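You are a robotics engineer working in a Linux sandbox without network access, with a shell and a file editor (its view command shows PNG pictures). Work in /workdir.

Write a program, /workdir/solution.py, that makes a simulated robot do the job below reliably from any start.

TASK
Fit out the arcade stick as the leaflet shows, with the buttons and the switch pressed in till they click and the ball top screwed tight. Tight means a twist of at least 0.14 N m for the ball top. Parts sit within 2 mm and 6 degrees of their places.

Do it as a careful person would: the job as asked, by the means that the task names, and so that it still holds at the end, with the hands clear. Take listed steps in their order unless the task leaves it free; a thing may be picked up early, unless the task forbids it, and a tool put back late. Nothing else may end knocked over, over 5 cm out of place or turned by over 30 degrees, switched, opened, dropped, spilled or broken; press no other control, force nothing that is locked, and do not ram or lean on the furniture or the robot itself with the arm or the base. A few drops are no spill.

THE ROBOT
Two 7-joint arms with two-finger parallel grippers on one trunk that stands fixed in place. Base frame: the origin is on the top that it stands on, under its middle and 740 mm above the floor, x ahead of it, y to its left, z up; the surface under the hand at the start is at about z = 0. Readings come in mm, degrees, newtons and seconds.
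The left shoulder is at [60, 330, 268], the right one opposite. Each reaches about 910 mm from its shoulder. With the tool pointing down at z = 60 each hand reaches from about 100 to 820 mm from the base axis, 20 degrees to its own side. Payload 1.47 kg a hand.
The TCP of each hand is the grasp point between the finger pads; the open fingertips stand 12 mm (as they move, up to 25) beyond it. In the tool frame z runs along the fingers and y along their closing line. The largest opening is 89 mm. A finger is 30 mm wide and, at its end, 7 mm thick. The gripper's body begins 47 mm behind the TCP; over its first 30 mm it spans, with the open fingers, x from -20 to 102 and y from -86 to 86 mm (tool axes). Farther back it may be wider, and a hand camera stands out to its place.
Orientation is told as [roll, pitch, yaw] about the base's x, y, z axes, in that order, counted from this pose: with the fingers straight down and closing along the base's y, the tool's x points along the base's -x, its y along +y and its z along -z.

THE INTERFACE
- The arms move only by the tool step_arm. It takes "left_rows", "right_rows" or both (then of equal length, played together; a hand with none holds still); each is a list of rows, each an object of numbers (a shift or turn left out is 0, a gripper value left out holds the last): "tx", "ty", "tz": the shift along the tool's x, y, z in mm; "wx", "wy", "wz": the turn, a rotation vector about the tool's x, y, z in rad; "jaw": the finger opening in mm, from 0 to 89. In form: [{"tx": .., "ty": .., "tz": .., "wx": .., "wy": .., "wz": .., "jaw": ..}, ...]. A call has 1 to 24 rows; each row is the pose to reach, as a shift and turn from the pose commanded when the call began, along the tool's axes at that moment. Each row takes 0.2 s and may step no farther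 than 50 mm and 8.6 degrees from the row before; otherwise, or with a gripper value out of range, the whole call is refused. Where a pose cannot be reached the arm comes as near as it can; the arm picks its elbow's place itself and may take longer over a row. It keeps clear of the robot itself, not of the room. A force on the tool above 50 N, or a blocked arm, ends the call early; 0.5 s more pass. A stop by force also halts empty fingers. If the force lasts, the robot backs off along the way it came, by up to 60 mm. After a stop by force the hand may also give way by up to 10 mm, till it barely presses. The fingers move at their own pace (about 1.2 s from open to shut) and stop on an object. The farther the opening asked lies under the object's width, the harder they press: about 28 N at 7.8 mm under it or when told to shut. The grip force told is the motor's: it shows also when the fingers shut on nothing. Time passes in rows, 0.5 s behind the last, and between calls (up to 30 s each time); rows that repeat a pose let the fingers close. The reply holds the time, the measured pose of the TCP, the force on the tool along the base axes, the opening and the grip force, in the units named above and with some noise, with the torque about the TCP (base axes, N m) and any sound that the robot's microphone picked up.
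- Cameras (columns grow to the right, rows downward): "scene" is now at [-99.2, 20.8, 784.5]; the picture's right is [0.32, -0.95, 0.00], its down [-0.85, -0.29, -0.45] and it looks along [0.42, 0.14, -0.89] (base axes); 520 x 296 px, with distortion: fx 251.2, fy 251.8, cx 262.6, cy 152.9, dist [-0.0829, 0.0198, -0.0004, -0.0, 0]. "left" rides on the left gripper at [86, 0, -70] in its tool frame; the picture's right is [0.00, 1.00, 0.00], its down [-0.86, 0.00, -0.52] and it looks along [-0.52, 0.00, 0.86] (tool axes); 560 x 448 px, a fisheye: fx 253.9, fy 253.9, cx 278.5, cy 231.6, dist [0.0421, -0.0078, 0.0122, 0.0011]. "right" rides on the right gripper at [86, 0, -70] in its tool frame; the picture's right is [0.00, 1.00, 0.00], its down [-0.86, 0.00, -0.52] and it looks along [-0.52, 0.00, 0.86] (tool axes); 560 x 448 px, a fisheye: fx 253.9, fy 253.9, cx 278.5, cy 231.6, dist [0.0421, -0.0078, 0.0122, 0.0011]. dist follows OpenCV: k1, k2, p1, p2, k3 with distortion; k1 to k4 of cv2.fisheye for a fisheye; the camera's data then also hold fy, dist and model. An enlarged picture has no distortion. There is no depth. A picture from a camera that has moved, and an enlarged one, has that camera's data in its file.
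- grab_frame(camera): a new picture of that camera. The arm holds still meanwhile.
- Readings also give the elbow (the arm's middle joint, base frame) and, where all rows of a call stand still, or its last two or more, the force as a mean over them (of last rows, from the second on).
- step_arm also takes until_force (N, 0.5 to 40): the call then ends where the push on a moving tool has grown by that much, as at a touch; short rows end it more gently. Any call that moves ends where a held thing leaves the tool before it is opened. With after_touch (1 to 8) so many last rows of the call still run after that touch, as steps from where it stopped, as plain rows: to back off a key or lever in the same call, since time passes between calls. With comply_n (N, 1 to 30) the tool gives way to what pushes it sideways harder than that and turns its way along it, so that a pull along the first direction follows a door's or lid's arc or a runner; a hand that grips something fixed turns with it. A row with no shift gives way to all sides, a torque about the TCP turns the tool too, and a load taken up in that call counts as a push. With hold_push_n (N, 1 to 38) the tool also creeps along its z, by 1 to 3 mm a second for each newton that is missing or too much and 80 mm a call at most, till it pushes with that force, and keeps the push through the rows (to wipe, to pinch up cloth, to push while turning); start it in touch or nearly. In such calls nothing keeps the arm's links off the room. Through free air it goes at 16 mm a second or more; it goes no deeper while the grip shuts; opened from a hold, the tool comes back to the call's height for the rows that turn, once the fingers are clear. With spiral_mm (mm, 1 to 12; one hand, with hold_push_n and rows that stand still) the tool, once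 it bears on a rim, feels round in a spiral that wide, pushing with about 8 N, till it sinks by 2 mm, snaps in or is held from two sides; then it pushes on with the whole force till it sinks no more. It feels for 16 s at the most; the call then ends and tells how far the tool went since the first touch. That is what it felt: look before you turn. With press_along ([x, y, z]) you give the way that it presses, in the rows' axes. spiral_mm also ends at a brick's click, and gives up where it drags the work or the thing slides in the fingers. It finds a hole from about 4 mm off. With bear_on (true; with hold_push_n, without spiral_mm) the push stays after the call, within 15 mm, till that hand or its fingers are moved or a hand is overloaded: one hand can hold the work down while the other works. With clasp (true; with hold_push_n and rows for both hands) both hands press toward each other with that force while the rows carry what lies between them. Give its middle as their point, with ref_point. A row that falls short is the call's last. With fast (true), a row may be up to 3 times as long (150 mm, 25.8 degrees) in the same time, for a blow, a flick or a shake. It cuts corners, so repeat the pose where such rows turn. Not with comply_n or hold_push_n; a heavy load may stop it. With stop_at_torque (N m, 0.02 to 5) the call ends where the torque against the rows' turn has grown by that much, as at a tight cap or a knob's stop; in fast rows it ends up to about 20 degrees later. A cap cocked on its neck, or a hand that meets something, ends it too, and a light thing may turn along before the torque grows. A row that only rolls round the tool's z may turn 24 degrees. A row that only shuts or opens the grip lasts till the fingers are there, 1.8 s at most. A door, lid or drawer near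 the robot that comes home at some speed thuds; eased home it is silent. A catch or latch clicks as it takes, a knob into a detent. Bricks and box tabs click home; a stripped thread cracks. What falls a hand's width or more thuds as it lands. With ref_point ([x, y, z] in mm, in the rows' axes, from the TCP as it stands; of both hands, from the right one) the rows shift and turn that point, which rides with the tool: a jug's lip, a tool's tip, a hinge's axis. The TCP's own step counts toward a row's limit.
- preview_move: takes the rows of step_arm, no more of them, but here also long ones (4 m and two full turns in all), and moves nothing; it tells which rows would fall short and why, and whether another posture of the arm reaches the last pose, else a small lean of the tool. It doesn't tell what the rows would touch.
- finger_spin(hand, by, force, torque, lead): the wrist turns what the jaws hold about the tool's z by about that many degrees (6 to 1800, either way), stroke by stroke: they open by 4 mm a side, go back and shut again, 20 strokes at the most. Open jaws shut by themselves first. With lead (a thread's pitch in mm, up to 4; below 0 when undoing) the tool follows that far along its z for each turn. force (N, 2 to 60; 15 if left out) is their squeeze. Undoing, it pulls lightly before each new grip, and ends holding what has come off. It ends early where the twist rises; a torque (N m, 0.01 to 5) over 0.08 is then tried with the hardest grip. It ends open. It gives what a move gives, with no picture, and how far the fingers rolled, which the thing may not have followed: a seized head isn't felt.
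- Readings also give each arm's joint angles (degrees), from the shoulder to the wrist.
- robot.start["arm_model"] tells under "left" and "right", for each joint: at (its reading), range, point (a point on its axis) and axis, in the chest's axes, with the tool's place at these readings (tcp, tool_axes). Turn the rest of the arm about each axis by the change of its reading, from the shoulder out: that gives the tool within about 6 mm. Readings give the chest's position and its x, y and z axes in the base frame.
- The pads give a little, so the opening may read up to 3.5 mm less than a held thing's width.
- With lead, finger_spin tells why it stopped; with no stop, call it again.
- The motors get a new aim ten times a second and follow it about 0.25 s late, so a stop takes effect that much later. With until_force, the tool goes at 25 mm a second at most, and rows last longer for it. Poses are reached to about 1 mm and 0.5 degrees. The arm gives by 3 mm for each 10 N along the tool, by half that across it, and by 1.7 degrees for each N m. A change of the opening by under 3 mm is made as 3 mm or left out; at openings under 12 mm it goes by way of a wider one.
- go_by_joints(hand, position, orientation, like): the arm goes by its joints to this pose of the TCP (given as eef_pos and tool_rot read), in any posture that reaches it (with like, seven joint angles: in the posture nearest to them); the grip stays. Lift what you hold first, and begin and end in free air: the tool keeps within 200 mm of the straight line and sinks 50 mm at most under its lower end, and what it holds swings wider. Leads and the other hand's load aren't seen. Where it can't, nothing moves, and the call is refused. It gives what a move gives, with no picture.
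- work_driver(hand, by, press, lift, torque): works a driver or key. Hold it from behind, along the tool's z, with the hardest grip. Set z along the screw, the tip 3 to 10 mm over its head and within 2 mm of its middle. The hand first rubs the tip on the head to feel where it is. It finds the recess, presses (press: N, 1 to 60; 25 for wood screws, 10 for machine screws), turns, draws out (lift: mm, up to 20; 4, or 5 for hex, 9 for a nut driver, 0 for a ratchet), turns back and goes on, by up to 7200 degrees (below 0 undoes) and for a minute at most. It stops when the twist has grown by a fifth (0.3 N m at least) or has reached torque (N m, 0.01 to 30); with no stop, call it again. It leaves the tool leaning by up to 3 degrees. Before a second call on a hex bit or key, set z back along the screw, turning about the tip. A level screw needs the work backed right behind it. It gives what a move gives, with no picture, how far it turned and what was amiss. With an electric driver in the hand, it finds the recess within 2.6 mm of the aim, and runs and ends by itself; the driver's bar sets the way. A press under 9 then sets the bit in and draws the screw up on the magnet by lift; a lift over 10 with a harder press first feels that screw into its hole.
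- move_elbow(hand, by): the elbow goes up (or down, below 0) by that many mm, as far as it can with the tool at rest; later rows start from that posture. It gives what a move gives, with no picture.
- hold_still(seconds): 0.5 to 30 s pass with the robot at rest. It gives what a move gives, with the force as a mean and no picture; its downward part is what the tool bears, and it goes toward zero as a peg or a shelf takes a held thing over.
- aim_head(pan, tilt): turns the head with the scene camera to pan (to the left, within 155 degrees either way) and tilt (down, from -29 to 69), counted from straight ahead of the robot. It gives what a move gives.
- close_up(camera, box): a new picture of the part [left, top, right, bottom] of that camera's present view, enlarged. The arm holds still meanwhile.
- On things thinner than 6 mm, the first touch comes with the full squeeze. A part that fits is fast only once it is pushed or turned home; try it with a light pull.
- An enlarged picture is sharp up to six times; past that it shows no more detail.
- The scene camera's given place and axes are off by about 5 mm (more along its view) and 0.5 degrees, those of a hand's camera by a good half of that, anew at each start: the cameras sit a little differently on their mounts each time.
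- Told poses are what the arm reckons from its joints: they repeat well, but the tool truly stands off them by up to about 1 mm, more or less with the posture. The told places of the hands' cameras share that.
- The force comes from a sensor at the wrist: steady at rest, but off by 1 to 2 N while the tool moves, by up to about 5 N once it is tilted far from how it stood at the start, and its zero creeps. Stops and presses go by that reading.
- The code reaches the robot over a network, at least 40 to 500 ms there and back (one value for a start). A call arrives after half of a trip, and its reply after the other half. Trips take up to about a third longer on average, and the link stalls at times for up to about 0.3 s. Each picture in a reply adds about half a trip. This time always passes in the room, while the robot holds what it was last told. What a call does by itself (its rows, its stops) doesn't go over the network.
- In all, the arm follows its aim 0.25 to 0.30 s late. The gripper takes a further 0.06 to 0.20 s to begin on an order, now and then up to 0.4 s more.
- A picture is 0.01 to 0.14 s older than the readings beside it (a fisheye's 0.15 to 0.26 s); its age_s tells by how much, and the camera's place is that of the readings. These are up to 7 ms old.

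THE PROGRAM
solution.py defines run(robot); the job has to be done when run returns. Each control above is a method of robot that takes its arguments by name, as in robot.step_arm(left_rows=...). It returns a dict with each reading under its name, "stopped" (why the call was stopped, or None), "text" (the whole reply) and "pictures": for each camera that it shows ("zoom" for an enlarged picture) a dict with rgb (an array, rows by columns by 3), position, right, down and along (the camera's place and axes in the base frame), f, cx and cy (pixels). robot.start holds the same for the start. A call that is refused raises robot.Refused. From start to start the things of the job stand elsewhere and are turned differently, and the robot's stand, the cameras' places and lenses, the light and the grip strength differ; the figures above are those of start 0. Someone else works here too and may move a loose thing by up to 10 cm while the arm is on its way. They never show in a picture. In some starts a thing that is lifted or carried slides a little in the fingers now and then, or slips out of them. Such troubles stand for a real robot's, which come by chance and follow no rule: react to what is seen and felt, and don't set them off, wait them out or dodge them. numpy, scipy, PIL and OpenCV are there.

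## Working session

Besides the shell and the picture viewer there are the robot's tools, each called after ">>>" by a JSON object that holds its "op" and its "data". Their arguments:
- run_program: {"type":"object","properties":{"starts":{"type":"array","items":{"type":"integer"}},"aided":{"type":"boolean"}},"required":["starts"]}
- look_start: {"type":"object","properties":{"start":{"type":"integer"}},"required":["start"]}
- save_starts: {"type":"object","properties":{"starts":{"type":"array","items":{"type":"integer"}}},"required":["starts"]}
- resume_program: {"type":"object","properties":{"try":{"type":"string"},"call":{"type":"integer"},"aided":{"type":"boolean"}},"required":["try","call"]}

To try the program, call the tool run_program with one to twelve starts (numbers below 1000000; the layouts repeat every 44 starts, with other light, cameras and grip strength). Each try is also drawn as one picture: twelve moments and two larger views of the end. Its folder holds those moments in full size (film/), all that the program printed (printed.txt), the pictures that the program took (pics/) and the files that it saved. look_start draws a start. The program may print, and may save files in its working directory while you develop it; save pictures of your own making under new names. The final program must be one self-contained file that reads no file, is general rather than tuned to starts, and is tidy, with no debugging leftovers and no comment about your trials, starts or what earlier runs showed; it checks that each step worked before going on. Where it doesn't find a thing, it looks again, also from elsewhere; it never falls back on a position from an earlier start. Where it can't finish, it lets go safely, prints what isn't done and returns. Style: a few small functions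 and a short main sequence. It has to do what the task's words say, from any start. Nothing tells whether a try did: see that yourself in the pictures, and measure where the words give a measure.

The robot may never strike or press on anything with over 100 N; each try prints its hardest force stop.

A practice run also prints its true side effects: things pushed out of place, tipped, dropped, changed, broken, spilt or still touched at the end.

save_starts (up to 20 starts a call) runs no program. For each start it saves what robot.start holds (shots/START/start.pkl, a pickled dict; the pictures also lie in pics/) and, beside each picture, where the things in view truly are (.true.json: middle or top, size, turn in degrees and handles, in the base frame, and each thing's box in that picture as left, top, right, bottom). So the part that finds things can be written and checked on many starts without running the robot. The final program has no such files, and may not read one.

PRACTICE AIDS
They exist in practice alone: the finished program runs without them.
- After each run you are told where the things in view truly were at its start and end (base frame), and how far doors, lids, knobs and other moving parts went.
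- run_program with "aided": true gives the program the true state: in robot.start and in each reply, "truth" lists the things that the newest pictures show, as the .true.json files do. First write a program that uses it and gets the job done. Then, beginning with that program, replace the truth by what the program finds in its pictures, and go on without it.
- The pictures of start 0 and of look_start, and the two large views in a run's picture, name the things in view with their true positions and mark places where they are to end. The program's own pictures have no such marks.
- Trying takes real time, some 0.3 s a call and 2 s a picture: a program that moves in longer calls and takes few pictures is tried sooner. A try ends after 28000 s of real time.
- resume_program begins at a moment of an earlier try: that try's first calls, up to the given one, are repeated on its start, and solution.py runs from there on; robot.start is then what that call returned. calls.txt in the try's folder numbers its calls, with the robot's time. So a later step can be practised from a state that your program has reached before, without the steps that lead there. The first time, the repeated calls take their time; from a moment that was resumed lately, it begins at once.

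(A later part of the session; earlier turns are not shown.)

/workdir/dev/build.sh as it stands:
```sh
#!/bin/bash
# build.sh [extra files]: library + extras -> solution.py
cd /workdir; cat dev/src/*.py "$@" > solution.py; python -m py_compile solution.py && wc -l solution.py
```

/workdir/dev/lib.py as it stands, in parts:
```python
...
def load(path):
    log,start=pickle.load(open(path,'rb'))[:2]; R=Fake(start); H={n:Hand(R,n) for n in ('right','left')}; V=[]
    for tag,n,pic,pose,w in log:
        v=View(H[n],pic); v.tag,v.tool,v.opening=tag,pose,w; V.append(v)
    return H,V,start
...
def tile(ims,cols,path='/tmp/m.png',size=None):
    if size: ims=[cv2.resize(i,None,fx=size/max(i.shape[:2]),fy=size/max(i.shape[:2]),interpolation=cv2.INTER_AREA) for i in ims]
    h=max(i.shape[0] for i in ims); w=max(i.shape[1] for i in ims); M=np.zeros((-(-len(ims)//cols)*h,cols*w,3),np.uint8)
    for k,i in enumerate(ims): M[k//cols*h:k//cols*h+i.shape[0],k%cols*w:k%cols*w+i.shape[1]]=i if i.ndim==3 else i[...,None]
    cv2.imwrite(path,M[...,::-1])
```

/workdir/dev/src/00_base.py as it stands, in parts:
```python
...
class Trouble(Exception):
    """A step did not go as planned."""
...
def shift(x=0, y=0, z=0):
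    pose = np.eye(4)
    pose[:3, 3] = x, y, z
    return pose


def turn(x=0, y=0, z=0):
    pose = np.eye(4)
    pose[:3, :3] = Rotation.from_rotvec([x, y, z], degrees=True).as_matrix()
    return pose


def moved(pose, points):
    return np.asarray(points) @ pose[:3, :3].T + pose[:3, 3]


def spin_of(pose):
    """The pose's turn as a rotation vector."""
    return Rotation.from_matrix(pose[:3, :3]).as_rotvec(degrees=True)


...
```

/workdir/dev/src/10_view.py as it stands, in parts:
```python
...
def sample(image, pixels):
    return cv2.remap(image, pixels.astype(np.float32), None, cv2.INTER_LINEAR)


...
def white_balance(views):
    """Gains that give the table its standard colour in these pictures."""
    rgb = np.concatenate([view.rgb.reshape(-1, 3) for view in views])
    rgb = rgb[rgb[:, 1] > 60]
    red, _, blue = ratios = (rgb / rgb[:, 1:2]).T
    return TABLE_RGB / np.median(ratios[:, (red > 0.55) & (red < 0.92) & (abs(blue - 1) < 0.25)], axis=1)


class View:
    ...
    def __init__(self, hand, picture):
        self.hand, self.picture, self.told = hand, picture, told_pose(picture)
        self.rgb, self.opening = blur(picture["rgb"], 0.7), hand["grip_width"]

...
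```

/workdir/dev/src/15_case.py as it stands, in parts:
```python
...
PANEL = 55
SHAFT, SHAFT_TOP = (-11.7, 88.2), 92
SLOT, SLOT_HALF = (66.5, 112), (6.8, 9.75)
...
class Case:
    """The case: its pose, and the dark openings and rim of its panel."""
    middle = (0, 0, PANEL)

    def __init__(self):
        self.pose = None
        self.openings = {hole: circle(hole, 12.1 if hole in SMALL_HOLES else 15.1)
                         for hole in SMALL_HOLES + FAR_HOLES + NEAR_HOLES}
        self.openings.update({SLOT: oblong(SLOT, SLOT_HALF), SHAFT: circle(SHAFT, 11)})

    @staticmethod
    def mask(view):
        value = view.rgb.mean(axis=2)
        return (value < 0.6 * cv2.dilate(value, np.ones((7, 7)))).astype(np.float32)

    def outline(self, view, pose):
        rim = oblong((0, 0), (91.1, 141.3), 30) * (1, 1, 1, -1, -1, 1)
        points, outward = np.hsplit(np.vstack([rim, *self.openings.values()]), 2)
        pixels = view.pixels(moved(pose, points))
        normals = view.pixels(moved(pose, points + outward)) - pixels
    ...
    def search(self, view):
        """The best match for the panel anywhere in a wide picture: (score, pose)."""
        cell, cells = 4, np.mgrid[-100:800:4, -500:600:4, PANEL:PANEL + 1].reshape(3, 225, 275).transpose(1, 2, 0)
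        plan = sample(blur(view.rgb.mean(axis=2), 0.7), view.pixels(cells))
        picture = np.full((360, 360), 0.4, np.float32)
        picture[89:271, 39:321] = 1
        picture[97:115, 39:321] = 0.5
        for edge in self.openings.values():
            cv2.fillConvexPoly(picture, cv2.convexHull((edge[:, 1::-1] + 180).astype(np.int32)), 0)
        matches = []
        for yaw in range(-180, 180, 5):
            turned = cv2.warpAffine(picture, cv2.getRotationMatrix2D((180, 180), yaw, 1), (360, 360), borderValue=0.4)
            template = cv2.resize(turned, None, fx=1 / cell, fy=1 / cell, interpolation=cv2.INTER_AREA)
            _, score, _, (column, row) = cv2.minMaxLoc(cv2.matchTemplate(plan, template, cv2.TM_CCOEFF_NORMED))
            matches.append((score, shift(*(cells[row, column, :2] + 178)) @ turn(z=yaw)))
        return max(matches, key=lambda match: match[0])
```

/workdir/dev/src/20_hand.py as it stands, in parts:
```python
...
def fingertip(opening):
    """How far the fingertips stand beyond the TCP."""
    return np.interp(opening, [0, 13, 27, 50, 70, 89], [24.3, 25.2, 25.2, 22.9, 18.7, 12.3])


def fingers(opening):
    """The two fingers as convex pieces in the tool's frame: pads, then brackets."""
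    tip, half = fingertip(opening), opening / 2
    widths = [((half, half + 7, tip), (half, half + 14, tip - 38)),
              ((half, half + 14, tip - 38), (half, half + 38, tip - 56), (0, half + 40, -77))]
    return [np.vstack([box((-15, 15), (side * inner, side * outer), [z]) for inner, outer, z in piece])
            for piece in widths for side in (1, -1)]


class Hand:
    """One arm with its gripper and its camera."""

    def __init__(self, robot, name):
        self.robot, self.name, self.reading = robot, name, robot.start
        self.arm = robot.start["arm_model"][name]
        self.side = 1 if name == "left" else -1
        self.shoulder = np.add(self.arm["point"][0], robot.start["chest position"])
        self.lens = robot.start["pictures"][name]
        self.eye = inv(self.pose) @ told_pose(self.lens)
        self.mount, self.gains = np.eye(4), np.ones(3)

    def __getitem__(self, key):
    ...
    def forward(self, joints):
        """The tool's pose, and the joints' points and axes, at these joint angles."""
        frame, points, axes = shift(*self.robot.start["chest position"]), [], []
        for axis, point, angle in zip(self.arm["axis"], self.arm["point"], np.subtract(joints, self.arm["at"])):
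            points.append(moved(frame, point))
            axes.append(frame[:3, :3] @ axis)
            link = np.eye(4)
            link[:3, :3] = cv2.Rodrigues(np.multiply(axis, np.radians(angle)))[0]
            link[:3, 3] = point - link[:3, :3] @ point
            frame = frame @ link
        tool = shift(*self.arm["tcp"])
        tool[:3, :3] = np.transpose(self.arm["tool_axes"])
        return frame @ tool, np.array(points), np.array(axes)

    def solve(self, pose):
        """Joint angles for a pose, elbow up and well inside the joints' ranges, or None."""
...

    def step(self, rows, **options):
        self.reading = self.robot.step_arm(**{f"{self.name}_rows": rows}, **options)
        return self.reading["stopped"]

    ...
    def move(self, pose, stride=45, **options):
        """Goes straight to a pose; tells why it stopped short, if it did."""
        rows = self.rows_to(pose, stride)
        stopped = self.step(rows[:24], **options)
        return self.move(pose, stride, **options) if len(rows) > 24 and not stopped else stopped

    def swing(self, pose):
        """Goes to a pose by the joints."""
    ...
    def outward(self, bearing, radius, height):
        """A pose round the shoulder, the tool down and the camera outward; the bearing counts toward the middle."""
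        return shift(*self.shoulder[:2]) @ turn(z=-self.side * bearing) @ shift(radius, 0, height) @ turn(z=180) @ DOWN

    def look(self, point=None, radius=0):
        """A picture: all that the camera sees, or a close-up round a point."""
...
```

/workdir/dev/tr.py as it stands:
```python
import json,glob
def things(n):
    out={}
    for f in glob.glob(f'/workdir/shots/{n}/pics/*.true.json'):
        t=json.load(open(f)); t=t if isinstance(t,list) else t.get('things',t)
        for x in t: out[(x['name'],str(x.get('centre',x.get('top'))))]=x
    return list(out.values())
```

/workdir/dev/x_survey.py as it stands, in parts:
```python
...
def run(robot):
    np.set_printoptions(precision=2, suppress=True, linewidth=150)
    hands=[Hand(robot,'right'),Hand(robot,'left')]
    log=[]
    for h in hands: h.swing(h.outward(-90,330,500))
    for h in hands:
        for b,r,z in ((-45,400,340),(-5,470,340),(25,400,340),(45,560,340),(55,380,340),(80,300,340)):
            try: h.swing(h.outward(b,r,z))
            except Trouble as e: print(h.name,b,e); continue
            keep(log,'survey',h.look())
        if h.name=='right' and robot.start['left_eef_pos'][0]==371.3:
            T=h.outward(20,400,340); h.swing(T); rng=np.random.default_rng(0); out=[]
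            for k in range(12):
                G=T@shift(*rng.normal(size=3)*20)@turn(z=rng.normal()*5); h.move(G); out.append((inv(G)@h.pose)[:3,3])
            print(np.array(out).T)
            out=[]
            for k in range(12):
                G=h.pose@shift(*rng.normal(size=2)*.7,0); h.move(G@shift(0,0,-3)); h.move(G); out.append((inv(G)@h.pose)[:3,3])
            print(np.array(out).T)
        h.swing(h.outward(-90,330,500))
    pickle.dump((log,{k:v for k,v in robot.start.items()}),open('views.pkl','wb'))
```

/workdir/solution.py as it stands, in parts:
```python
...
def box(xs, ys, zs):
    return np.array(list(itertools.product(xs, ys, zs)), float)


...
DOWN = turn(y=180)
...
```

View /tmp/m.png

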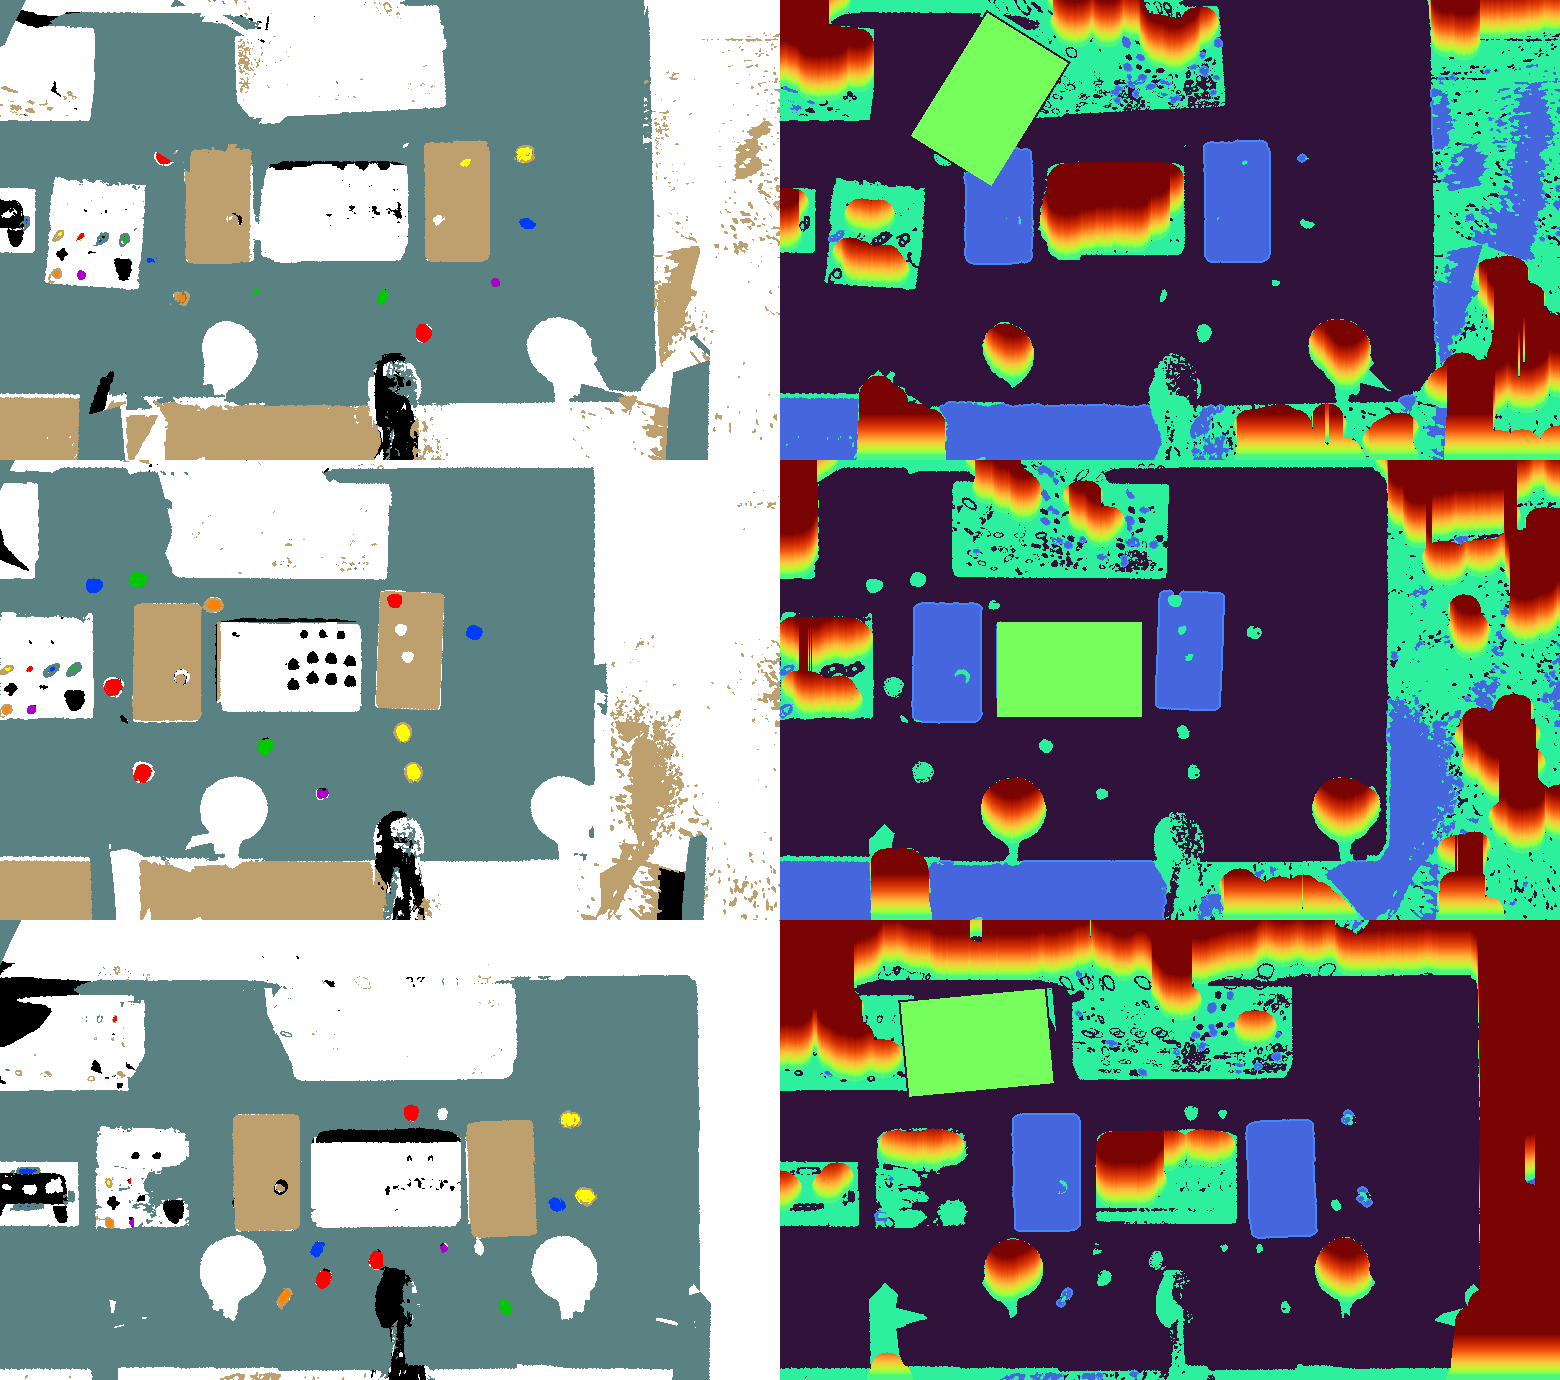

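```bash
cd /workdir/dev/src
cat > 30_bench.py <<'E'


# ---------------------------------------------------------------- the bench

CELL, CORNER = 2, np.array([-160, -760])
CELLS = np.moveaxis(np.mgrid[CORNER[0]:800:CELL, CORNER[1]:800:CELL, 0:1], 0, -1)[:, :, 0].astype(np.float32)
MARGINS = (4, 10, 22)


def disc(radius):
    return cv2.getStructuringElement(cv2.MORPH_ELLIPSE, (2 * round(radius / CELL) + 1,) * 2)


def within(point, radius):
    """The cells that lie this near a point."""
    return norm(CELLS[..., :2] - point[:2], axis=2) < radius


def opened(mask, radius):
    """The mask without its patches that are narrower than a disc."""
    return cv2.morphologyEx(np.uint8(mask), cv2.MORPH_OPEN, disc(radius))


class Bench:
    """A plan of the table made from several wide pictures: each cell's colour and how high things stand on it."""

    def __init__(self, views, case, hands):
        self.case, on_case = case, case.covers(CELLS)
        self.cells = CELLS + np.multiply.outer(11 + PANEL * on_case, (0, 0, 1))
        votes = sum(self.poll(view) for view in views)
        self.shares = dict(zip(COLOURS, votes / (votes.sum(axis=0) + 0.2)))
        bare = self.shares["table"] + 0.5 * self.shares["tray"] > 0.22
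        taken = ~bare & ~case.covers(CELLS, 6)
        large = opened(1 - opened(~taken, 4), 32) > 0
        depth = CELLS[..., 0] - np.maximum.accumulate(np.where(large, CORNER[0], CELLS[..., 0]))
        tray = opened(self.shares["tray"] > self.shares["table"], 6)
        rims = cv2.morphologyEx(tray, cv2.MORPH_GRADIENT, disc(2))
        wall = CELLS[..., 0] > CELLS[opened(self.shares["table"] > 0.5, 20) > 0, 0].max()
        mast = within((0, 0), 52) * 150 + (CELLS[..., 0] < 0) * (abs(CELLS[..., 1]) < 35) * 450
        columns = sum(within(hand.shoulder, 60) for hand in hands) * 260
        shaft = within(moved(case.pose, (*SHAFT, 0)), 8) * SHAFT_TOP
        slopes = large * np.clip(2.8 * depth + 20, 45, 275)
        self.large = large | (mast + columns > 0)
        self.heights = np.max([4 * tray, 8 * rims, 38 * taken, PANEL * on_case, shaft, slopes, columns, mast,
                               1000 * wall], axis=0).astype(np.float32)
        self.update()

    def update(self):
        self.swollen = np.array([cv2.dilate(self.heights, disc(margin)) for margin in MARGINS])

    def poll(self, view):
        """What one picture says of each cell's colour, weighted by how squarely it looks at it."""
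        rays = view.pose[:3, 3] - self.cells
        hidden = self.case.covers(self.cells + rays * (PANEL - self.cells[..., 2:]) / rays[..., 2:])
        pixels = view.pixels(self.cells).astype(np.float32)
        weight = sample(view.in_sight, pixels) * np.clip(2.5 * rays[..., 2] / norm(rays, axis=2) - 1, 0, 1)
        weight[hidden & (self.cells[..., 2] < PANEL)] = 0
        labels = cv2.remap(np.uint8(view.labels), pixels, None, cv2.INTER_NEAREST)
        return np.equal.outer(range(len(COLOURS)), labels) * np.float32(weight)

    def spots(self, colour, radius):
        """Places where a patch of about this colour and radius lies, the likeliest first."""
        inner, ring = disc(radius), disc(radius + 14) - np.pad(disc(radius + 6), 4)
        score = cv2.filter2D(self.shares[colour], -1, inner / inner.sum())
        score -= cv2.filter2D(self.shares[colour], -1, ring / ring.sum())
        peaks = (score == cv2.dilate(score, disc(radius + 4))) & (score > 0.15)
        score -= 0.4 * self.large + np.maximum(norm(CELLS[..., :2] - self.case.pose[:2, 3], axis=2) - 420, 0) / 400
        return list(self.cells[peaks][np.argsort(-score[peaks])])

    def forget(self, point, radius):
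        """Takes a part off the plan."""
        self.heights[within(point, radius) & (self.heights == 38)] = 0
        self.update()

    def intrusion(self, points):
        """How deep the points reach into what stands on the table, for each of the MARGINS round it."""
        rows, columns = np.clip((points[:, :2] - CORNER) / CELL + 0.5, 0, np.subtract(CELLS.shape[:2], 1)).astype(int).T
        return np.maximum(self.swollen[:, rows, columns] - points[:, 2], 0).max(axis=1)
E
python - <<'E'
p='/workdir/dev/src/15_case.py'; s=open(p).read()
s=s.replace('''    @staticmethod
    def mask(view):''','''    def covers(self, points, margin=0):
        return (np.abs(moved(inv(self.pose), points)[..., :2]) < np.add((95, 145), margin)).all(axis=-1)

    @staticmethod
    def mask(view):''')
s=s.replace('''"""The best match for the panel anywhere in a wide picture: (score, pose)."""''','''"""The pose at which the panel best matches a wide picture."""''')
s=s.replace("np.mgrid[-100:800:4, -500:600:4, PANEL:PANEL + 1].reshape(3, 225, 275).transpose(1, 2, 0)","np.moveaxis(np.mgrid[-100:700:4, -500:600:4, PANEL:PANEL + 1], 0, -1)[:, :, 0]")
s=s.replace("        return max(matches, key=lambda match: match[0])\n",'''        return max(matches, key=lambda match: match[0])[1]

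    def find(self, views):
        """Finds the case afresh in any of these wide pictures."""
        fits = [fit(self, [view], self.search(view), [5, 5, 3, 0.5, 0.5, 3], [8, 4, 2, 1.5]) for view in views]
        pose, share = max(fits, key=lambda result: result[1])
        if share < 0.55:
            raise Trouble("the case is not to be seen")
        self.pose = shift(*pose[:2, 3]) @ turn(z=spin_of(pose)[2])
''')
open(p,'w').write(s)

p='/workdir/dev/src/20_hand.py'; s=open(p).read()
a=s.index('def fingers('); b=s.index('class Hand:')
s=s[:a]+'''def prism(xs, *sections, spacing=8):
    """Points that fill a piece of the gripper: between xs, through sections (least y, greatest y, z)."""
    def spread(a, b):
        return np.linspace(a, b, int(np.abs(np.subtract(b, a)).max() / spacing) + 2)
    return np.vstack([box(spread(*xs), spread(low, high), [z])
                      for first, second in zip(sections, sections[1:]) for low, high, z in spread(first, second)])


def fingers(opening):
    """The pads and the brackets of the fingers, as convex pieces in the tool's frame."""
    tip, half = fingertip(opening), opening / 2
    pad = prism((-15, 15), (half, half + 7, tip), (half, half + 14, tip - 38))
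    bracket = prism((-15, 15), (half, half + 14, tip - 38), (half, half + 38, tip - 56), (half, half + 42, -77))
    return [piece * (1, side, 1) for piece in (pad, bracket) for side in (1, -1)]


HOUSING = np.vstack([prism((-20, 20), (-55, 55, -47), (-55, 55, -77), spacing=12),
                     prism((-40, 40), (-55, 55, -77), (-45, 45, -150), (-45, 45, -290), spacing=20),
                     prism((-62, -40), (-25, 25, -90), (-25, 25, -130), spacing=20),
                     prism((66, 104), (-18, 18, -47), (-18, 18, -95), spacing=12)])


'''+s[b:]
s=s.replace("        self.mount, self.gains = np.eye(4), np.ones(3)\n","        self.mount, self.gains, self.load = np.eye(4), np.ones(3), np.empty((0, 3))\n")
s=s.replace('''    def step(self, rows''','''    def forearm(self, joints):
        """Points along the underside of the forearm."""
        elbow, wrist = self.forward(joints)[1][[3, 5]]
        return (np.linspace(elbow, wrist, 8)[:, None] + box((-40, 40), (-40, 40), [-55])).reshape(-1, 3)

    def step(self, rows''')
open(p,'w').write(s)
E
cat > 40_route.py <<'E'


# ---------------------------------------------------------------- finding the way

FREE_AIR = 155


def raised(pose, height):
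    return shift(z=max(0, height - pose[2, 3])) @ pose


def crowding(bench, points):
    """A cost for how near these points come to things; infinite where they would hit."""
    depths = bench.intrusion(points)
    return np.inf if depths[0] > 4 else 20 * depths[0] + np.dot(depths[1:] > 4, (25, 10))


def reaches(hand, bench, pose):
    """Whether the arm can take this pose, and come down to it from free air."""
    joints = hand.solve(pose)
    return (joints is not None and not bench.intrusion(hand.forearm(joints))[0]
            and hand.solve(raised(pose, FREE_AIR)) is not None)


def leg_is_clear(hand, bench, start, end):
    cloud = np.vstack([HOUSING, *fingers(hand["grip_width"]), hand.load])
    for joints in np.linspace(start, end, int(np.abs(np.subtract(end, start)).max() / 4) + 2)[1:-1]:
        if bench.intrusion(np.vstack([moved(hand.forward(joints)[0], cloud) - (0, 0, 8), hand.forearm(joints)]))[0]:
            return False
    return True


def travel(hand, bench, goal):
    """Lifts the tool into free air and takes it by the lowest clear way to above the goal."""
    def above(pose, height):
        out = pose[:2, 3] - hand.shoulder[:2]
        inward = out * (np.clip(norm(out), 300, 800 - 0.6 * height) / norm(out) - 1)
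        return shift(*inward) @ raised(pose, height)

    if hand.pose[2, 3] < FREE_AIR - 5:
        hand.move(raised(hand.pose, FREE_AIR))
    goal = raised(goal, FREE_AIR)
    detours = [[above(pose, height) for pose in ends] for height in (230, 360)
               for ends in ([goal], [hand.pose], [hand.pose, goal])]
    for route in [[], *detours]:
        stops = [hand["joint angles"], *map(hand.solve, [*route, goal])]
        if all(stop is not None for stop in stops) and all(leg_is_clear(hand, bench, *leg) for leg in zip(stops, stops[1:])):
            for pose in [*route, goal]:
                hand.swing(pose)
            return
    raise Trouble("no clear way")


def viewpoints(hands, bench, point, seen_from=()):
    """Poses from which a hand sees a point well and from a new side, the best first."""
    choices, cloud = [], np.vstack([HOUSING, *fingers(60)])
    for yaw, back, height in itertools.product(range(0, 360, 30), (0, -70, 70), (150, 230, 330)):
        pose = shift(*point) @ turn(z=yaw) @ shift(-back, 0, height) @ DOWN
        ray = moved(pose, hands[0].eye[:3, 3]) - point
        sight = point + np.outer(np.linspace(25, 200, 30), ray / norm(ray)) - (0, 0, 10)
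        cost = crowding(bench, moved(pose, cloud)) + min(3 * bench.intrusion(sight)[0], 150) + height / 2 + abs(back) / 2
        cost += sum(100 * max(0, 0.5 + ray[:2] @ (eye - point)[:2] / norm(ray[:2]) / norm((eye - point)[:2])) for eye in seen_from)
        for hand in hands:
            out = pose[:3, 3] - hand.shoulder
            choices.append((cost + abs(norm(out[:2]) - 420) / 6 - 10 * pose[:2, 0] @ out[:2] / norm(out[:2]), hand, pose))
    choices.sort(key=lambda choice: choice[0])
    return ((hand, pose) for cost, hand, pose in choices if cost < np.inf and reaches(hand, bench, pose))
E
cd /workdir; cat > dev/x_data.py <<'E'


import pickle
def keep(log, tag, view):
    log.append((tag, view.hand.name, view.picture, view.hand.pose, view.hand['grip_width'])); return view
def park(h,bench): 
    if abs(h['joint angles'][0]+90)>2: travel(h,bench,h.outward(-90,330,500))
def run(robot):
    np.set_printoptions(precision=2, suppress=True, linewidth=150)
    hands=[Hand(robot,'right'),Hand(robot,'left')]; log=[]; views=[]; case=Case()
    for h in hands: h.swing(h.outward(-90,330,500))
    for h in hands:
        W=[]
        for b,r,z in ((-45,400,340),(-5,430,340),(25,400,340),(45,560,340),(55,380,340),(80,300,340)):
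            h.swing(h.outward(b,r,z)); W.append(keep(log,'survey',h.look()))
        h.gains=white_balance(W); views+=W
        if case.pose is None: case.find(W[2:])
        C=[]
        c=moved(case.pose,(-20,-50,0)); out=c[:2]-h.shoulder[:2]; b=-h.side*np.degrees(np.arctan2(out[1],out[0]))
        base=h.outward(b,np.clip(norm(out),300,600),340); h.swing(base)
        for yaw in (-135,-45,45,135):
            h.swing(shift(z=-150)@base@turn(z=yaw)); C.append(keep(log,'calib',h.look()))
        h.swing(base)
        case.pose,sh=fit(case,C,case.pose,[5,5,0,0,0,2,3,3,4,.4,.4,.4],[10,5,2,1]); print(h.name,case.pose[:3,3],sh,h.mount[:3,3],spin_of(h.mount))
        h.swing(h.outward(-90,330,500))
    bench=Bench(views,case,hands)
    T=[t for t in robot.start['truth'] if any(k in t['name'] for k in('button','ball','switch','sleeve','washer'))]
    for k,t in enumerate(T):
        P=np.array(t['centre']); bench.forget(P,24); eyes=[]; use=hands
        for i in range(3 if 'ball' in t['name'] else 2):
            for n,(h,pose) in enumerate(viewpoints(use,bench,P,eyes)):
                try:
                    park(hands[h is hands[0]],bench); travel(h,bench,pose)
                    q=h.solve(pose); d=np.abs(q-h['joint angles']).max()
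                    if d>8: print('posture',t['name'],P,q,h['joint angles'])
                    v=keep(log,('part',k,t['name'],P,t['tilt'],t['yaw']),h.look(P,38)); eyes.append(v.pose[:3,3]); use=[h]; break
                except Trouble as e:
                    print(t['name'],P,h.name,pose[:3,3],str(e)[:150])
                    if n>3: break
            else: print('no view',t['name'],P)
    for name,p in (('slot',SLOT),('shaft',SHAFT)):
        P=moved(case.pose,(*p,PANEL)); eyes=[]; use=hands
        for i in range(3):
            h,pose=next(viewpoints(use,bench,P-(0,0,30),eyes)); park(hands[h is hands[0]],bench); travel(h,bench,pose)
            v=keep(log,name,h.look(P+(0,0,8),42)); eyes.append(v.pose[:3,3]); use=[h]
    pickle.dump((log,{k:v for k,v in robot.start.items()}),open('views.pkl','wb'))
E
dev/build.sh dev/x_data.py
cat > /tmp/a.py <<'E'
exec(open('/workdir/dev/lib.py').read())
ims=[]
for n in (0,8,17):
    H,V,s=load(f'runs/015_start{n}/views.pkl'); c=Case(); c.find(V[2:6])
    for h in H.values():
        W=[v for v in V if v.hand is h]; h.gains=white_balance(W)
        c.pose,sh=fit(c,W[2:],c.pose,[5,5,0,0,0,2,3,3,3,.4,.4,.4],[10,5,2,1.5])
    t=time.time(); b=Bench(V,c,list(H.values())); print(time.time()-t)
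    T=np.array([x['centre'] for x in things(n)]); names=[x['name'] for x in things(n)]
    for col,r in (('red',15),('blue',15),('yellow',15),('green',15),('white',12),('orange',12),('purple',8),('black',6),('black',17)):
        o=[]
        for p in b.spots(col,r)[:4]:
            d=norm(T[:,:2]-p[:2],axis=1); k=d.argmin(); o.append(names[k][:5]+'%.0f'%d[k] if d[k]<20 else '(%d,%d)'%tuple(p[:2]))
        print(col,*o,end=' | ')
    t=time.time(); h,p=next(viewpoints(list(H.values()),b,T[0])); print(h.name,p[:3,3],time.time()-t)
    ims+= [cv2.applyColorMap(np.uint8(np.sqrt(np.minimum(b.heights,300)/300)*255),cv2.COLORMAP_TURBO)[::-1,::-1,::-1]]
tile(ims,3,size=520)
E
python /tmp/a.py
```

```text
602 solution.py
2.221086263656616
red large3 ball 1 large3 (284,644) | blue large2 large4 | yellow large1 large1 | green large2 large4 | white small2 small5 (420,-8) (190,538) | orange small1 (208,696) | purple rocke1 (206,644) | black shaft3 (306,116) (320,78) (346,116) | black (306,280) (306,118) (350,118) dust 0 | right [172.   190.38 166.  ] 0.03379011154174805
2.433138132095337
red large2 large2 ball 3 (338,742) | blue large1 large2 (340,694) (338,694) | yellow large1 large1 (340,798) (342,798) | green large1 large4 | white small1 small1 (418,92) (424,346) | orange small3 (258,796) | purple rocke3 purpl5 | black (322,174) (320,136) shaft3 (314,98) | black (308,216) (352,216) (314,94) (280,650) | left [240. 550. 166.] 0.05372428894042969
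1.9534990787506104
red large4 ball 5 large0 (656,-236) | blue large3 large1 (242,496) (240,496) | yellow large2 large2 | green large6 large3 (652,522) | white small1 small4 (320,-106) (156,426) | orange small4 (158,586) | purple rocke2 (158,532) | black shaft1 (210,18) (224,-20) (224,-58) | black (180,450) dust 2 (208,20) (216,-98) | right [197. 329. 173.] 0.03749895095825195
```

View /tmp/m.png

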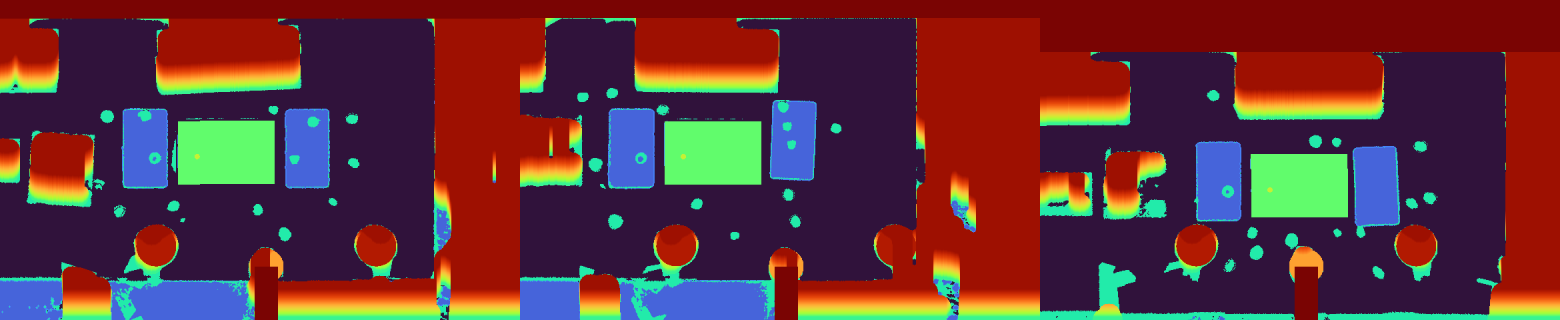

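>>> {"op": "run_program", "data": {"starts": [4,16,17,10], "aided": true}}

```text
start 4: the program ran to its end; ended at 372 s after 206 calls; force stops 0; side effects: none; picture: runs/017_start4/film.png
truly, at the start (base frame, mm): shaft sleeve middle [293.0, 382.0, 16.0], turned 94.0 degrees; dust washer middle [270.0, 243.0, 13.0], turned 93.0 degrees; large arcade button middle [464.0, -330.0, 14.0], turned -33.0 degrees; large arcade button middle [471.0, 219.0, 14.0], turned -19.0 degrees; large arcade button middle [387.0, -266.0, 18.0], turned -86.0 degrees; large arcade button middle [383.0, 289.0, 18.0], turned -44.0 degrees; large arcade button middle [550.0, -301.0, 14.0], turned -39.0 degrees; large arcade button middle [338.0, -367.0, 14.0], turned -64.0 degrees; large arcade button middle [310.0, 333.0, 21.0], turned -47.0 degrees; large arcade button middle [492.0, -61.0, 14.0], turned -64.0 degrees; small arcade button middle [254.0, -247.0, 18.0], turned -113.0 degrees; small arcade button middle [153.0, 65.0, 14.0], turned 97.0 degrees; small arcade button middle [120.0, 10.0, 14.0], turned 110.0 degrees; rocker switch middle [95.0, -209.0, 8.0], turned 136.0 degrees; ball top middle [179.0, 286.0, 24.0], turned 10.0 degrees; leaflet middle [628.0, 47.0, 133.0], turned -91.0 degrees
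truly, at the end (base frame, mm): shaft sleeve middle [293.0, 382.0, 16.0], turned 94.0 degrees; dust washer middle [270.0, 243.0, 13.0], turned 93.0 degrees; large arcade button middle [464.0, -330.0, 14.0], turned -33.0 degrees; large arcade button middle [471.0, 219.0, 14.0], turned -19.0 degrees; large arcade button middle [387.0, -266.0, 18.0], turned -86.0 degrees; large arcade button middle [383.0, 289.0, 18.0], turned -44.0 degrees; large arcade button middle [550.0, -301.0, 14.0], turned -39.0 degrees; large arcade button middle [338.0, -367.0, 14.0], turned -64.0 degrees; large arcade button middle [310.0, 333.0, 21.0], turned -47.0 degrees; large arcade button middle [492.0, -61.0, 14.0], turned -64.0 degrees; small arcade button middle [254.0, -247.0, 18.0], turned -113.0 degrees; small arcade button middle [153.0, 65.0, 14.0], turned 97.0 degrees; small arcade button middle [120.0, 10.0, 14.0], turned 110.0 degrees; rocker switch middle [95.0, -209.0, 8.0], turned 136.0 degrees; ball top middle [179.0, 286.0, 24.0], turned 10.0 degrees; kitting tray middle [297.0, 275.0, 9.0], turned -87.0 degrees
right [340.31  20.34   0.  ] 0.9752026704816404 [ 0.34  2.59 -3.39] [-0.11 -0.18 -0.1 ]
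left [340.07  19.08   0.  ] 0.974000962927299 [ 2.16 -0.17 -5.24] [ 0.08 -0.13 -0.18]
shaft sleeve [293. 382.  16.] left [293. 382. 166.] no clear way
shaft sleeve [293. 382.  16.] left [293. 382. 166.] no clear way
small arcade button [153.  65.  14.] right [153.  65. 164.] it found no way there; nothing moved
small arcade button [153.  65.  14.] right [153.  65. 164.] it found no way there; nothing moved
small arcade button [153.  65.  14.] right [153.  65. 164.] it found no way there; nothing moved
small arcade button [153.  65.  14.] right [153.  65. 164.] it found no way there; nothing moved
small arcade button [153.  65.  14.] right [153.  65. 164.] it found no way there; nothing moved
small arcade button [153.  65.  14.] right [153.  65. 164.] it found no way there; nothing moved
small arcade button [153.  65.  14.] right [153.  65. 164.] it found no way there; nothing moved
small arcade button [153.  65.  14.] right [153.  65. 164.] it found no way there; nothing moved
small arcade button [153.  65.  14.] right [153.  65. 164.] it found no way there; nothing moved
small arcade button [153.  65.  14.] right [153.  65. 164.] it found no way there; nothing moved
small arcade button [120.  10.  14.] right [120.  80. 164.] it found no way there; nothing moved
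small arcade button [120.  10.  14.] right [155.    70.62 164.  ] it found no way there; nothing moved
ball top [179. 286.  24.] right [179. 216. 174.] it found no way there; nothing moved
ball top [179. 286.  24.] right [214.   225.38 174.  ] it found no way there; nothing moved

start 16: the program ran to its end; ended at 312 s after 210 calls; force stops 0; side effects: none; picture: runs/017_start16/film.png
truly, at the start (base frame, mm): shaft sleeve middle [244.0, 166.0, 10.0], turned -88.0 degrees; dust washer middle [303.0, 180.0, 13.0], turned 89.0 degrees; large arcade button middle [203.0, -298.0, 18.0], turned 13.0 degrees; large arcade button middle [130.0, -33.0, 14.0], turned 10.0 degrees; large arcade button middle [324.0, -406.0, 14.0], turned -151.0 degrees; large arcade button middle [114.0, 167.0, 14.0], turned -44.0 degrees; large arcade button middle [327.0, -226.0, 18.0], turned 88.0 degrees; large arcade button middle [91.0, -174.0, 14.0], turned 180.0 degrees; large arcade button middle [95.0, 52.0, 14.0], turned -142.0 degrees; large arcade button middle [517.0, -356.0, 14.0], turned -134.0 degrees; small arcade button middle [424.0, -72.0, 14.0], turned -28.0 degrees; small arcade button middle [298.0, 325.0, 14.0], turned 140.0 degrees; small arcade button middle [392.0, -282.0, 18.0], turned 16.0 degrees; rocker switch middle [233.0, -366.0, 8.0], turned -45.0 degrees; ball top middle [224.0, 344.0, 17.0], turned 174.0 degrees; leaflet middle [574.0, -81.0, 133.0], turned -88.0 degrees
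truly, at the end (base frame, mm): shaft sleeve middle [244.0, 166.0, 10.0], turned -88.0 degrees; dust washer middle [303.0, 180.0, 13.0], turned 89.0 degrees; large arcade button middle [203.0, -298.0, 18.0], turned 13.0 degrees; large arcade button middle [130.0, -33.0, 14.0], turned 10.0 degrees; large arcade button middle [324.0, -406.0, 14.0], turned -151.0 degrees; large arcade button middle [114.0, 167.0, 14.0], turned -44.0 degrees; large arcade button middle [327.0, -226.0, 18.0], turned 88.0 degrees; large arcade button middle [91.0, -174.0, 14.0], turned 180.0 degrees; large arcade button middle [95.0, 52.0, 14.0], turned -142.0 degrees; large arcade button middle [517.0, -356.0, 14.0], turned -134.0 degrees; small arcade button middle [424.0, -72.0, 14.0], turned -28.0 degrees; small arcade button middle [298.0, 325.0, 14.0], turned 140.0 degrees; small arcade button middle [392.0, -282.0, 18.0], turned 16.0 degrees; rocker switch middle [233.0, -366.0, 8.0], turned -45.0 degrees; ball top middle [224.0, 344.0, 17.0], turned 174.0 degrees; arcade stick case middle [290.0, -30.0, 46.0], turned -90.0 degrees
right [289.44 -30.26   0.  ] 0.9801356589147286 [-0.03 -1.1  -1.76] [ 0.22 -0.29 -0.14]
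left [290.9  -29.48   0.  ] 0.9816069699903195 [-2.18  1.07 -2.42] [0.02 0.13 0.1 ]
large arcade button [ 203. -298.   18.] left [ 203. -298.  168.] it found no way there; nothing moved
large arcade button [ 203. -298.   18.] left [ 203. -298.  168.] it found no way there; nothing moved
large arcade button [ 203. -298.   18.] left [ 203. -298.  168.] it found no way there; nothing moved
large arcade button [ 203. -298.   18.] left [ 203. -298.  168.] it found no way there; nothing moved
large arcade button [ 203. -298.   18.] left [ 203. -298.  168.] it found no way there; nothing moved
large arcade button [ 203. -298.   18.] left [ 203. -298.  168.] it found no way there; nothing moved
large arcade button [ 203. -298.   18.] left [ 203. -298.  168.] it found no way there; nothing moved
large arcade button [ 203. -298.   18.] left [ 203. -298.  168.] it found no way there; nothing moved
large arcade button [ 203. -298.   18.] left [ 203. -298.  168.] it found no way there; nothing moved
large arcade button [ 203. -298.   18.] left [ 203. -298.  168.] it found no way there; nothing moved
large arcade button [114. 167.  14.] right [114. 167. 164.] it found no way there; nothing moved
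large arcade button [114. 167.  14.] right [114. 167. 164.] it found no way there; nothing moved
large arcade button [  91. -174.   14.] left [  91. -174.  164.] it found no way there; nothing moved
large arcade button [  91. -174.   14.] left [  91. -174.  164.] it found no way there; nothing moved
large arcade button [  91. -174.   14.] left [  91. -174.  164.] it found no way there; nothing moved
large arcade button [  91. -174.   14.] left [  91. -174.  164.] it found no way there; nothing moved
posture small arcade button [424. -72.  14.] [ 35.33   0.05   0.   128.01   0.01  51.94  95.33] [27.0, -0.1, 8.2, 128.3, 0.1, 51.7, 95.3]

start 17: the program ran to its end; ended at 402 s after 197 calls; force stops 0; side effects: none; picture: runs/017_start17/film.png
truly, at the start (base frame, mm): shaft sleeve middle [197.0, 329.0, 23.0], turned 77.0 degrees; dust washer middle [224.0, 234.0, 13.0], turned 90.0 degrees; large arcade button middle [189.0, -315.0, 14.0], turned -3.0 degrees; large arcade button middle [80.0, 43.0, 14.0], turned -138.0 degrees; large arcade button middle [205.0, -370.0, 14.0], turned 109.0 degrees; large arcade button middle [511.0, 277.0, 14.0], turned -35.0 degrees; large arcade button middle [359.0, -342.0, 14.0], turned -155.0 degrees; large arcade button middle [-18.0, -214.0, 14.0], turned 22.0 degrees; large arcade button middle [102.0, 160.0, 14.0], turned -15.0 degrees; large arcade button middle [374.0, -28.0, 14.0], turned 51.0 degrees; small arcade button middle [102.0, -162.0, 14.0], turned 73.0 degrees; small arcade button middle [3.0, 227.0, 14.0], turned -89.0 degrees; small arcade button middle [372.0, -91.0, 14.0], turned -65.0 degrees; rocker switch middle [100.0, -93.0, 8.0], turned 128.0 degrees; ball top middle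 [43.0, 148.0, 17.0], turned 4.0 degrees; leaflet middle [535.0, -10.0, 133.0], turned -90.0 degrees
truly, at the end (base frame, mm): shaft sleeve middle [197.0, 329.0, 23.0], turned 77.0 degrees; dust washer middle [224.0, 234.0, 13.0], turned 90.0 degrees; large arcade button middle [189.0, -315.0, 14.0], turned -3.0 degrees; large arcade button middle [80.0, 43.0, 14.0], turned -138.0 degrees; large arcade button middle [205.0, -370.0, 14.0], turned 109.0 degrees; large arcade button middle [511.0, 277.0, 14.0], turned -35.0 degrees; large arcade button middle [359.0, -342.0, 14.0], turned -155.0 degrees; large arcade button middle [-18.0, -214.0, 14.0], turned 22.0 degrees; large arcade button middle [102.0, 160.0, 14.0], turned -15.0 degrees; large arcade button middle [374.0, -28.0, 14.0], turned 51.0 degrees; small arcade button middle [102.0, -162.0, 14.0], turned 73.0 degrees; small arcade button middle [3.0, 227.0, 14.0], turned -89.0 degrees; small arcade button middle [372.0, -91.0, 14.0], turned -65.0 degrees; rocker switch middle [100.0, -93.0, 8.0], turned 128.0 degrees; ball top middle [43.0, 148.0, 17.0], turned 4.0 degrees; arcade stick case middle [240.0, 20.0, 46.0], turned -90.0 degrees
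right [239.22  19.05   0.  ] 0.9812992125984252 [-0.01  0.02 -0.14] [-0.24 -0.05 -0.05]
left [240.37  21.43   0.  ] 0.9816069699903195 [ 0.1   2.26 -1.92] [ 0.15  0.03 -0.01]
shaft sleeve [197. 329.  23.] right [197. 329. 173.] it found no way there; nothing moved
dust washer [224. 234.  13.] right [224. 234. 163.] no clear way
dust washer [224. 234.  13.] right [224. 234. 163.] no clear way
dust washer [224. 234.  13.] right [224. 234. 163.] no clear way
dust washer [224. 234.  13.] right [224. 234. 163.] no clear way
dust washer [224. 234.  13.] right [224. 234. 163.] no clear way
dust washer [224. 234.  13.] right [224. 234. 163.] no clear way
dust washer [224. 234.  13.] right [224. 234. 163.] no clear way
dust washer [224. 234.  13.] right [224. 234. 163.] no clear way
dust washer [224. 234.  13.] right [224. 234. 163.] no clear way
dust washer [224. 234.  13.] right [224. 234. 163.] no clear way
large arcade button [ 189. -315.   14.] left [ 224.   -254.38  164.  ] no clear way
large arcade button [ -18. -214.   14.] left [  42.62 -179.    164.  ] it found no way there; nothing moved
large arcade button [ -18. -214.   14.] left [  42.62 -179.    244.  ] it found no way there; nothing moved
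large arcade button [ -18. -214.   14.] left [  52. -214.  244.] no clear way
large arcade button [ -18. -214.   14.] left [  42.62 -179.    344.  ] it found no way there; nothing moved
large arcade button [ -18. -214.   14.] left [  52. -214.  344.] it found no way there; nothing moved
posture large arcade button [374. -28.  14.] [ 43.86  -1.87   0.   130.21  -0.01  51.66  13.85] [55.9, -1.9, -12.1, 130.3, -0.3, 51.6, 14.1]
posture large arcade button [374. -28.  14.] [  43.87   -1.87    0.    130.21   -0.01   51.66 -106.13] [54.7, -1.7, -10.8, 130.1, -0.3, 51.8, -105.9]
small arcade button [ 102. -162.   14.] left [ 102. -162.  164.] it found no way there; nothing moved
posture rocker switch [100. -93.   8.] [ 84.59  -3.25   0.   132.87  -0.    50.39 114.6 ] [71.9, -3.5, 12.6, 133.1, 0.7, 50.1, 114.1]
posture ball top [ 43. 148.  17.] [  92.03    5.51    0.    120.88   -0.     53.6  -147.97] [80.9, 5.7, 11.3, 120.8, -1.2, 53.8, -147.1]

start 10: the program ran to its end; ended at 367 s after 204 calls; force stops 0; side effects: none; picture: runs/017_start10/film.png
truly, at the start (base frame, mm): shaft sleeve middle [439.0, 205.0, 16.0], turned -46.0 degrees; dust washer middle [257.0, 251.0, 13.0], turned 90.0 degrees; large arcade button middle [124.0, -31.0, 14.0], turned -162.0 degrees; large arcade button middle [146.0, 49.0, 14.0], turned -86.0 degrees; large arcade button middle [359.0, -317.0, 14.0], turned 98.0 degrees; large arcade button middle [122.0, 251.0, 14.0], turned 22.0 degrees; large arcade button middle [263.0, -323.0, 14.0], turned -151.0 degrees; large arcade button middle [401.0, -372.0, 14.0], turned -1.0 degrees; large arcade button middle [446.0, 270.0, 14.0], turned -52.0 degrees; large arcade button middle [411.0, -248.0, 18.0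], turned 56.0 degrees; small arcade button middle [84.0, -200.0, 14.0], turned -16.0 degrees; small arcade button middle [136.0, 139.0, 14.0], turned 176.0 degrees; small arcade button middle [181.0, -317.0, 14.0], turned -59.0 degrees; rocker switch middle [420.0, 68.0, 8.0], turned 4.0 degrees; ball top middle [183.0, 266.0, 21.0], turned -122.0 degrees; leaflet middle [573.0, -37.0, 133.0], turned -87.0 degrees
truly, at the end (base frame, mm): shaft sleeve middle [439.0, 205.0, 16.0], turned -46.0 degrees; dust washer middle [257.0, 251.0, 13.0], turned 90.0 degrees; large arcade button middle [124.0, -31.0, 14.0], turned -162.0 degrees; large arcade button middle [146.0, 49.0, 14.0], turned -86.0 degrees; large arcade button middle [359.0, -317.0, 14.0], turned 98.0 degrees; large arcade button middle [122.0, 251.0, 14.0], turned 22.0 degrees; large arcade button middle [263.0, -323.0, 14.0], turned -151.0 degrees; large arcade button middle [401.0, -372.0, 14.0], turned -1.0 degrees; large arcade button middle [446.0, 270.0, 14.0], turned -52.0 degrees; large arcade button middle [411.0, -248.0, 18.0], turned 56.0 degrees; small arcade button middle [84.0, -200.0, 14.0], turned -16.0 degrees; small arcade button middle [136.0, 139.0, 14.0], turned 176.0 degrees; small arcade button middle [181.0, -317.0, 14.0], turned -59.0 degrees; rocker switch middle [420.0, 68.0, 8.0], turned 4.0 degrees; ball top middle [183.0, 266.0, 21.0], turned -122.0 degrees; arcade stick case middle [290.0, 20.0, 46.0], turned -90.0 degrees
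09 -2.98] [-0.15 -0.07 -0.08]
left [290.43  21.44   0.  ] 0.9689922480620154 [-1.9  -0.83 -2.83] [ 0.02 -0.11 -0.01]
dust washer [257. 251.  13.] right [257. 251. 163.] it found no way there; nothing moved
large arcade button [122. 251.  14.] right [ 87.   190.38 164.  ] it found no way there; nothing moved
large arcade button [122. 251.  14.] right [122. 181. 244.] it found no way there; nothing moved
large arcade button [122. 251.  14.] right [ 87.   190.38 244.  ] it found no way there; nothing moved
large arcade button [122. 251.  14.] right [157.   190.38 244.  ] it found no way there; nothing moved
large arcade button [122. 251.  14.] right [182.62 216.   244.  ] it found no way there; nothing moved
posture small arcade button [  84. -200.   14.] [ 86.99   2.68   0.   124.94   0.    52.38  -3.01] [72.7, 2.6, 14.5, 125.1, -0.9, 52.3, -2.2]
posture small arcade button [  84. -200.   14.] [ 82.82   4.88   0.   122.25   0.    52.87 142.82] [72.1, 4.9, 10.8, 122.2, -0.9, 53.0, 143.3]
posture small arcade button [136. 139.  14.] [ 80.8    5.23   0.   121.8   -0.01  52.97  -9.2 ] [71.4, 5.4, 9.6, 121.7, -1.1, 53.0, -8.5]
small arcade button [ 181. -317.   14.] left [ 216.   -256.38  164.  ] it found no way there; nothing moved
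ball top [183. 266.  21.] right [183. 266. 171.] it found no way there; nothing moved
ball top [183. 266.  21.] right [183. 196. 171.] it found no way there; nothing moved
ball top [183. 266.  21.] right [218.   205.38 171.  ] it found no way there; nothing moved
ball top [183. 266.  21.] right [148.   205.38 171.  ] it found no way there; nothing moved
ball top [183. 266.  21.] right [183. 266. 171.] no clear way
ball top [183. 266.  21.] right [183. 266. 171.] it found no way there; nothing moved
ball top [183. 266.  21.] right [183. 196. 171.] it found no way there; nothing moved
ball top [183. 266.  21.] right [218.   205.38 171.  ] it found no way there; nothing moved
ball top [183. 266.  21.] right [148.   205.38 171.  ] it found no way there; nothing moved
ball top [183. 266.  21.] right [183. 266. 171.] no clear way
ball top [183. 266.  21.] right [183. 266. 171.] it found no way there; nothing moved
ball top [183. 266.  21.] right [183. 196. 171.] it found no way there; nothing moved
ball top [183. 266.  21.] right [218.   205.38 171.  ] it found no way there; nothing moved
ball top [183. 266.  21.] right [148.   205.38 171.  ] it found no way there; nothing moved
ball top [183. 266.  21.] right [183. 266. 171.] no clear way
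```

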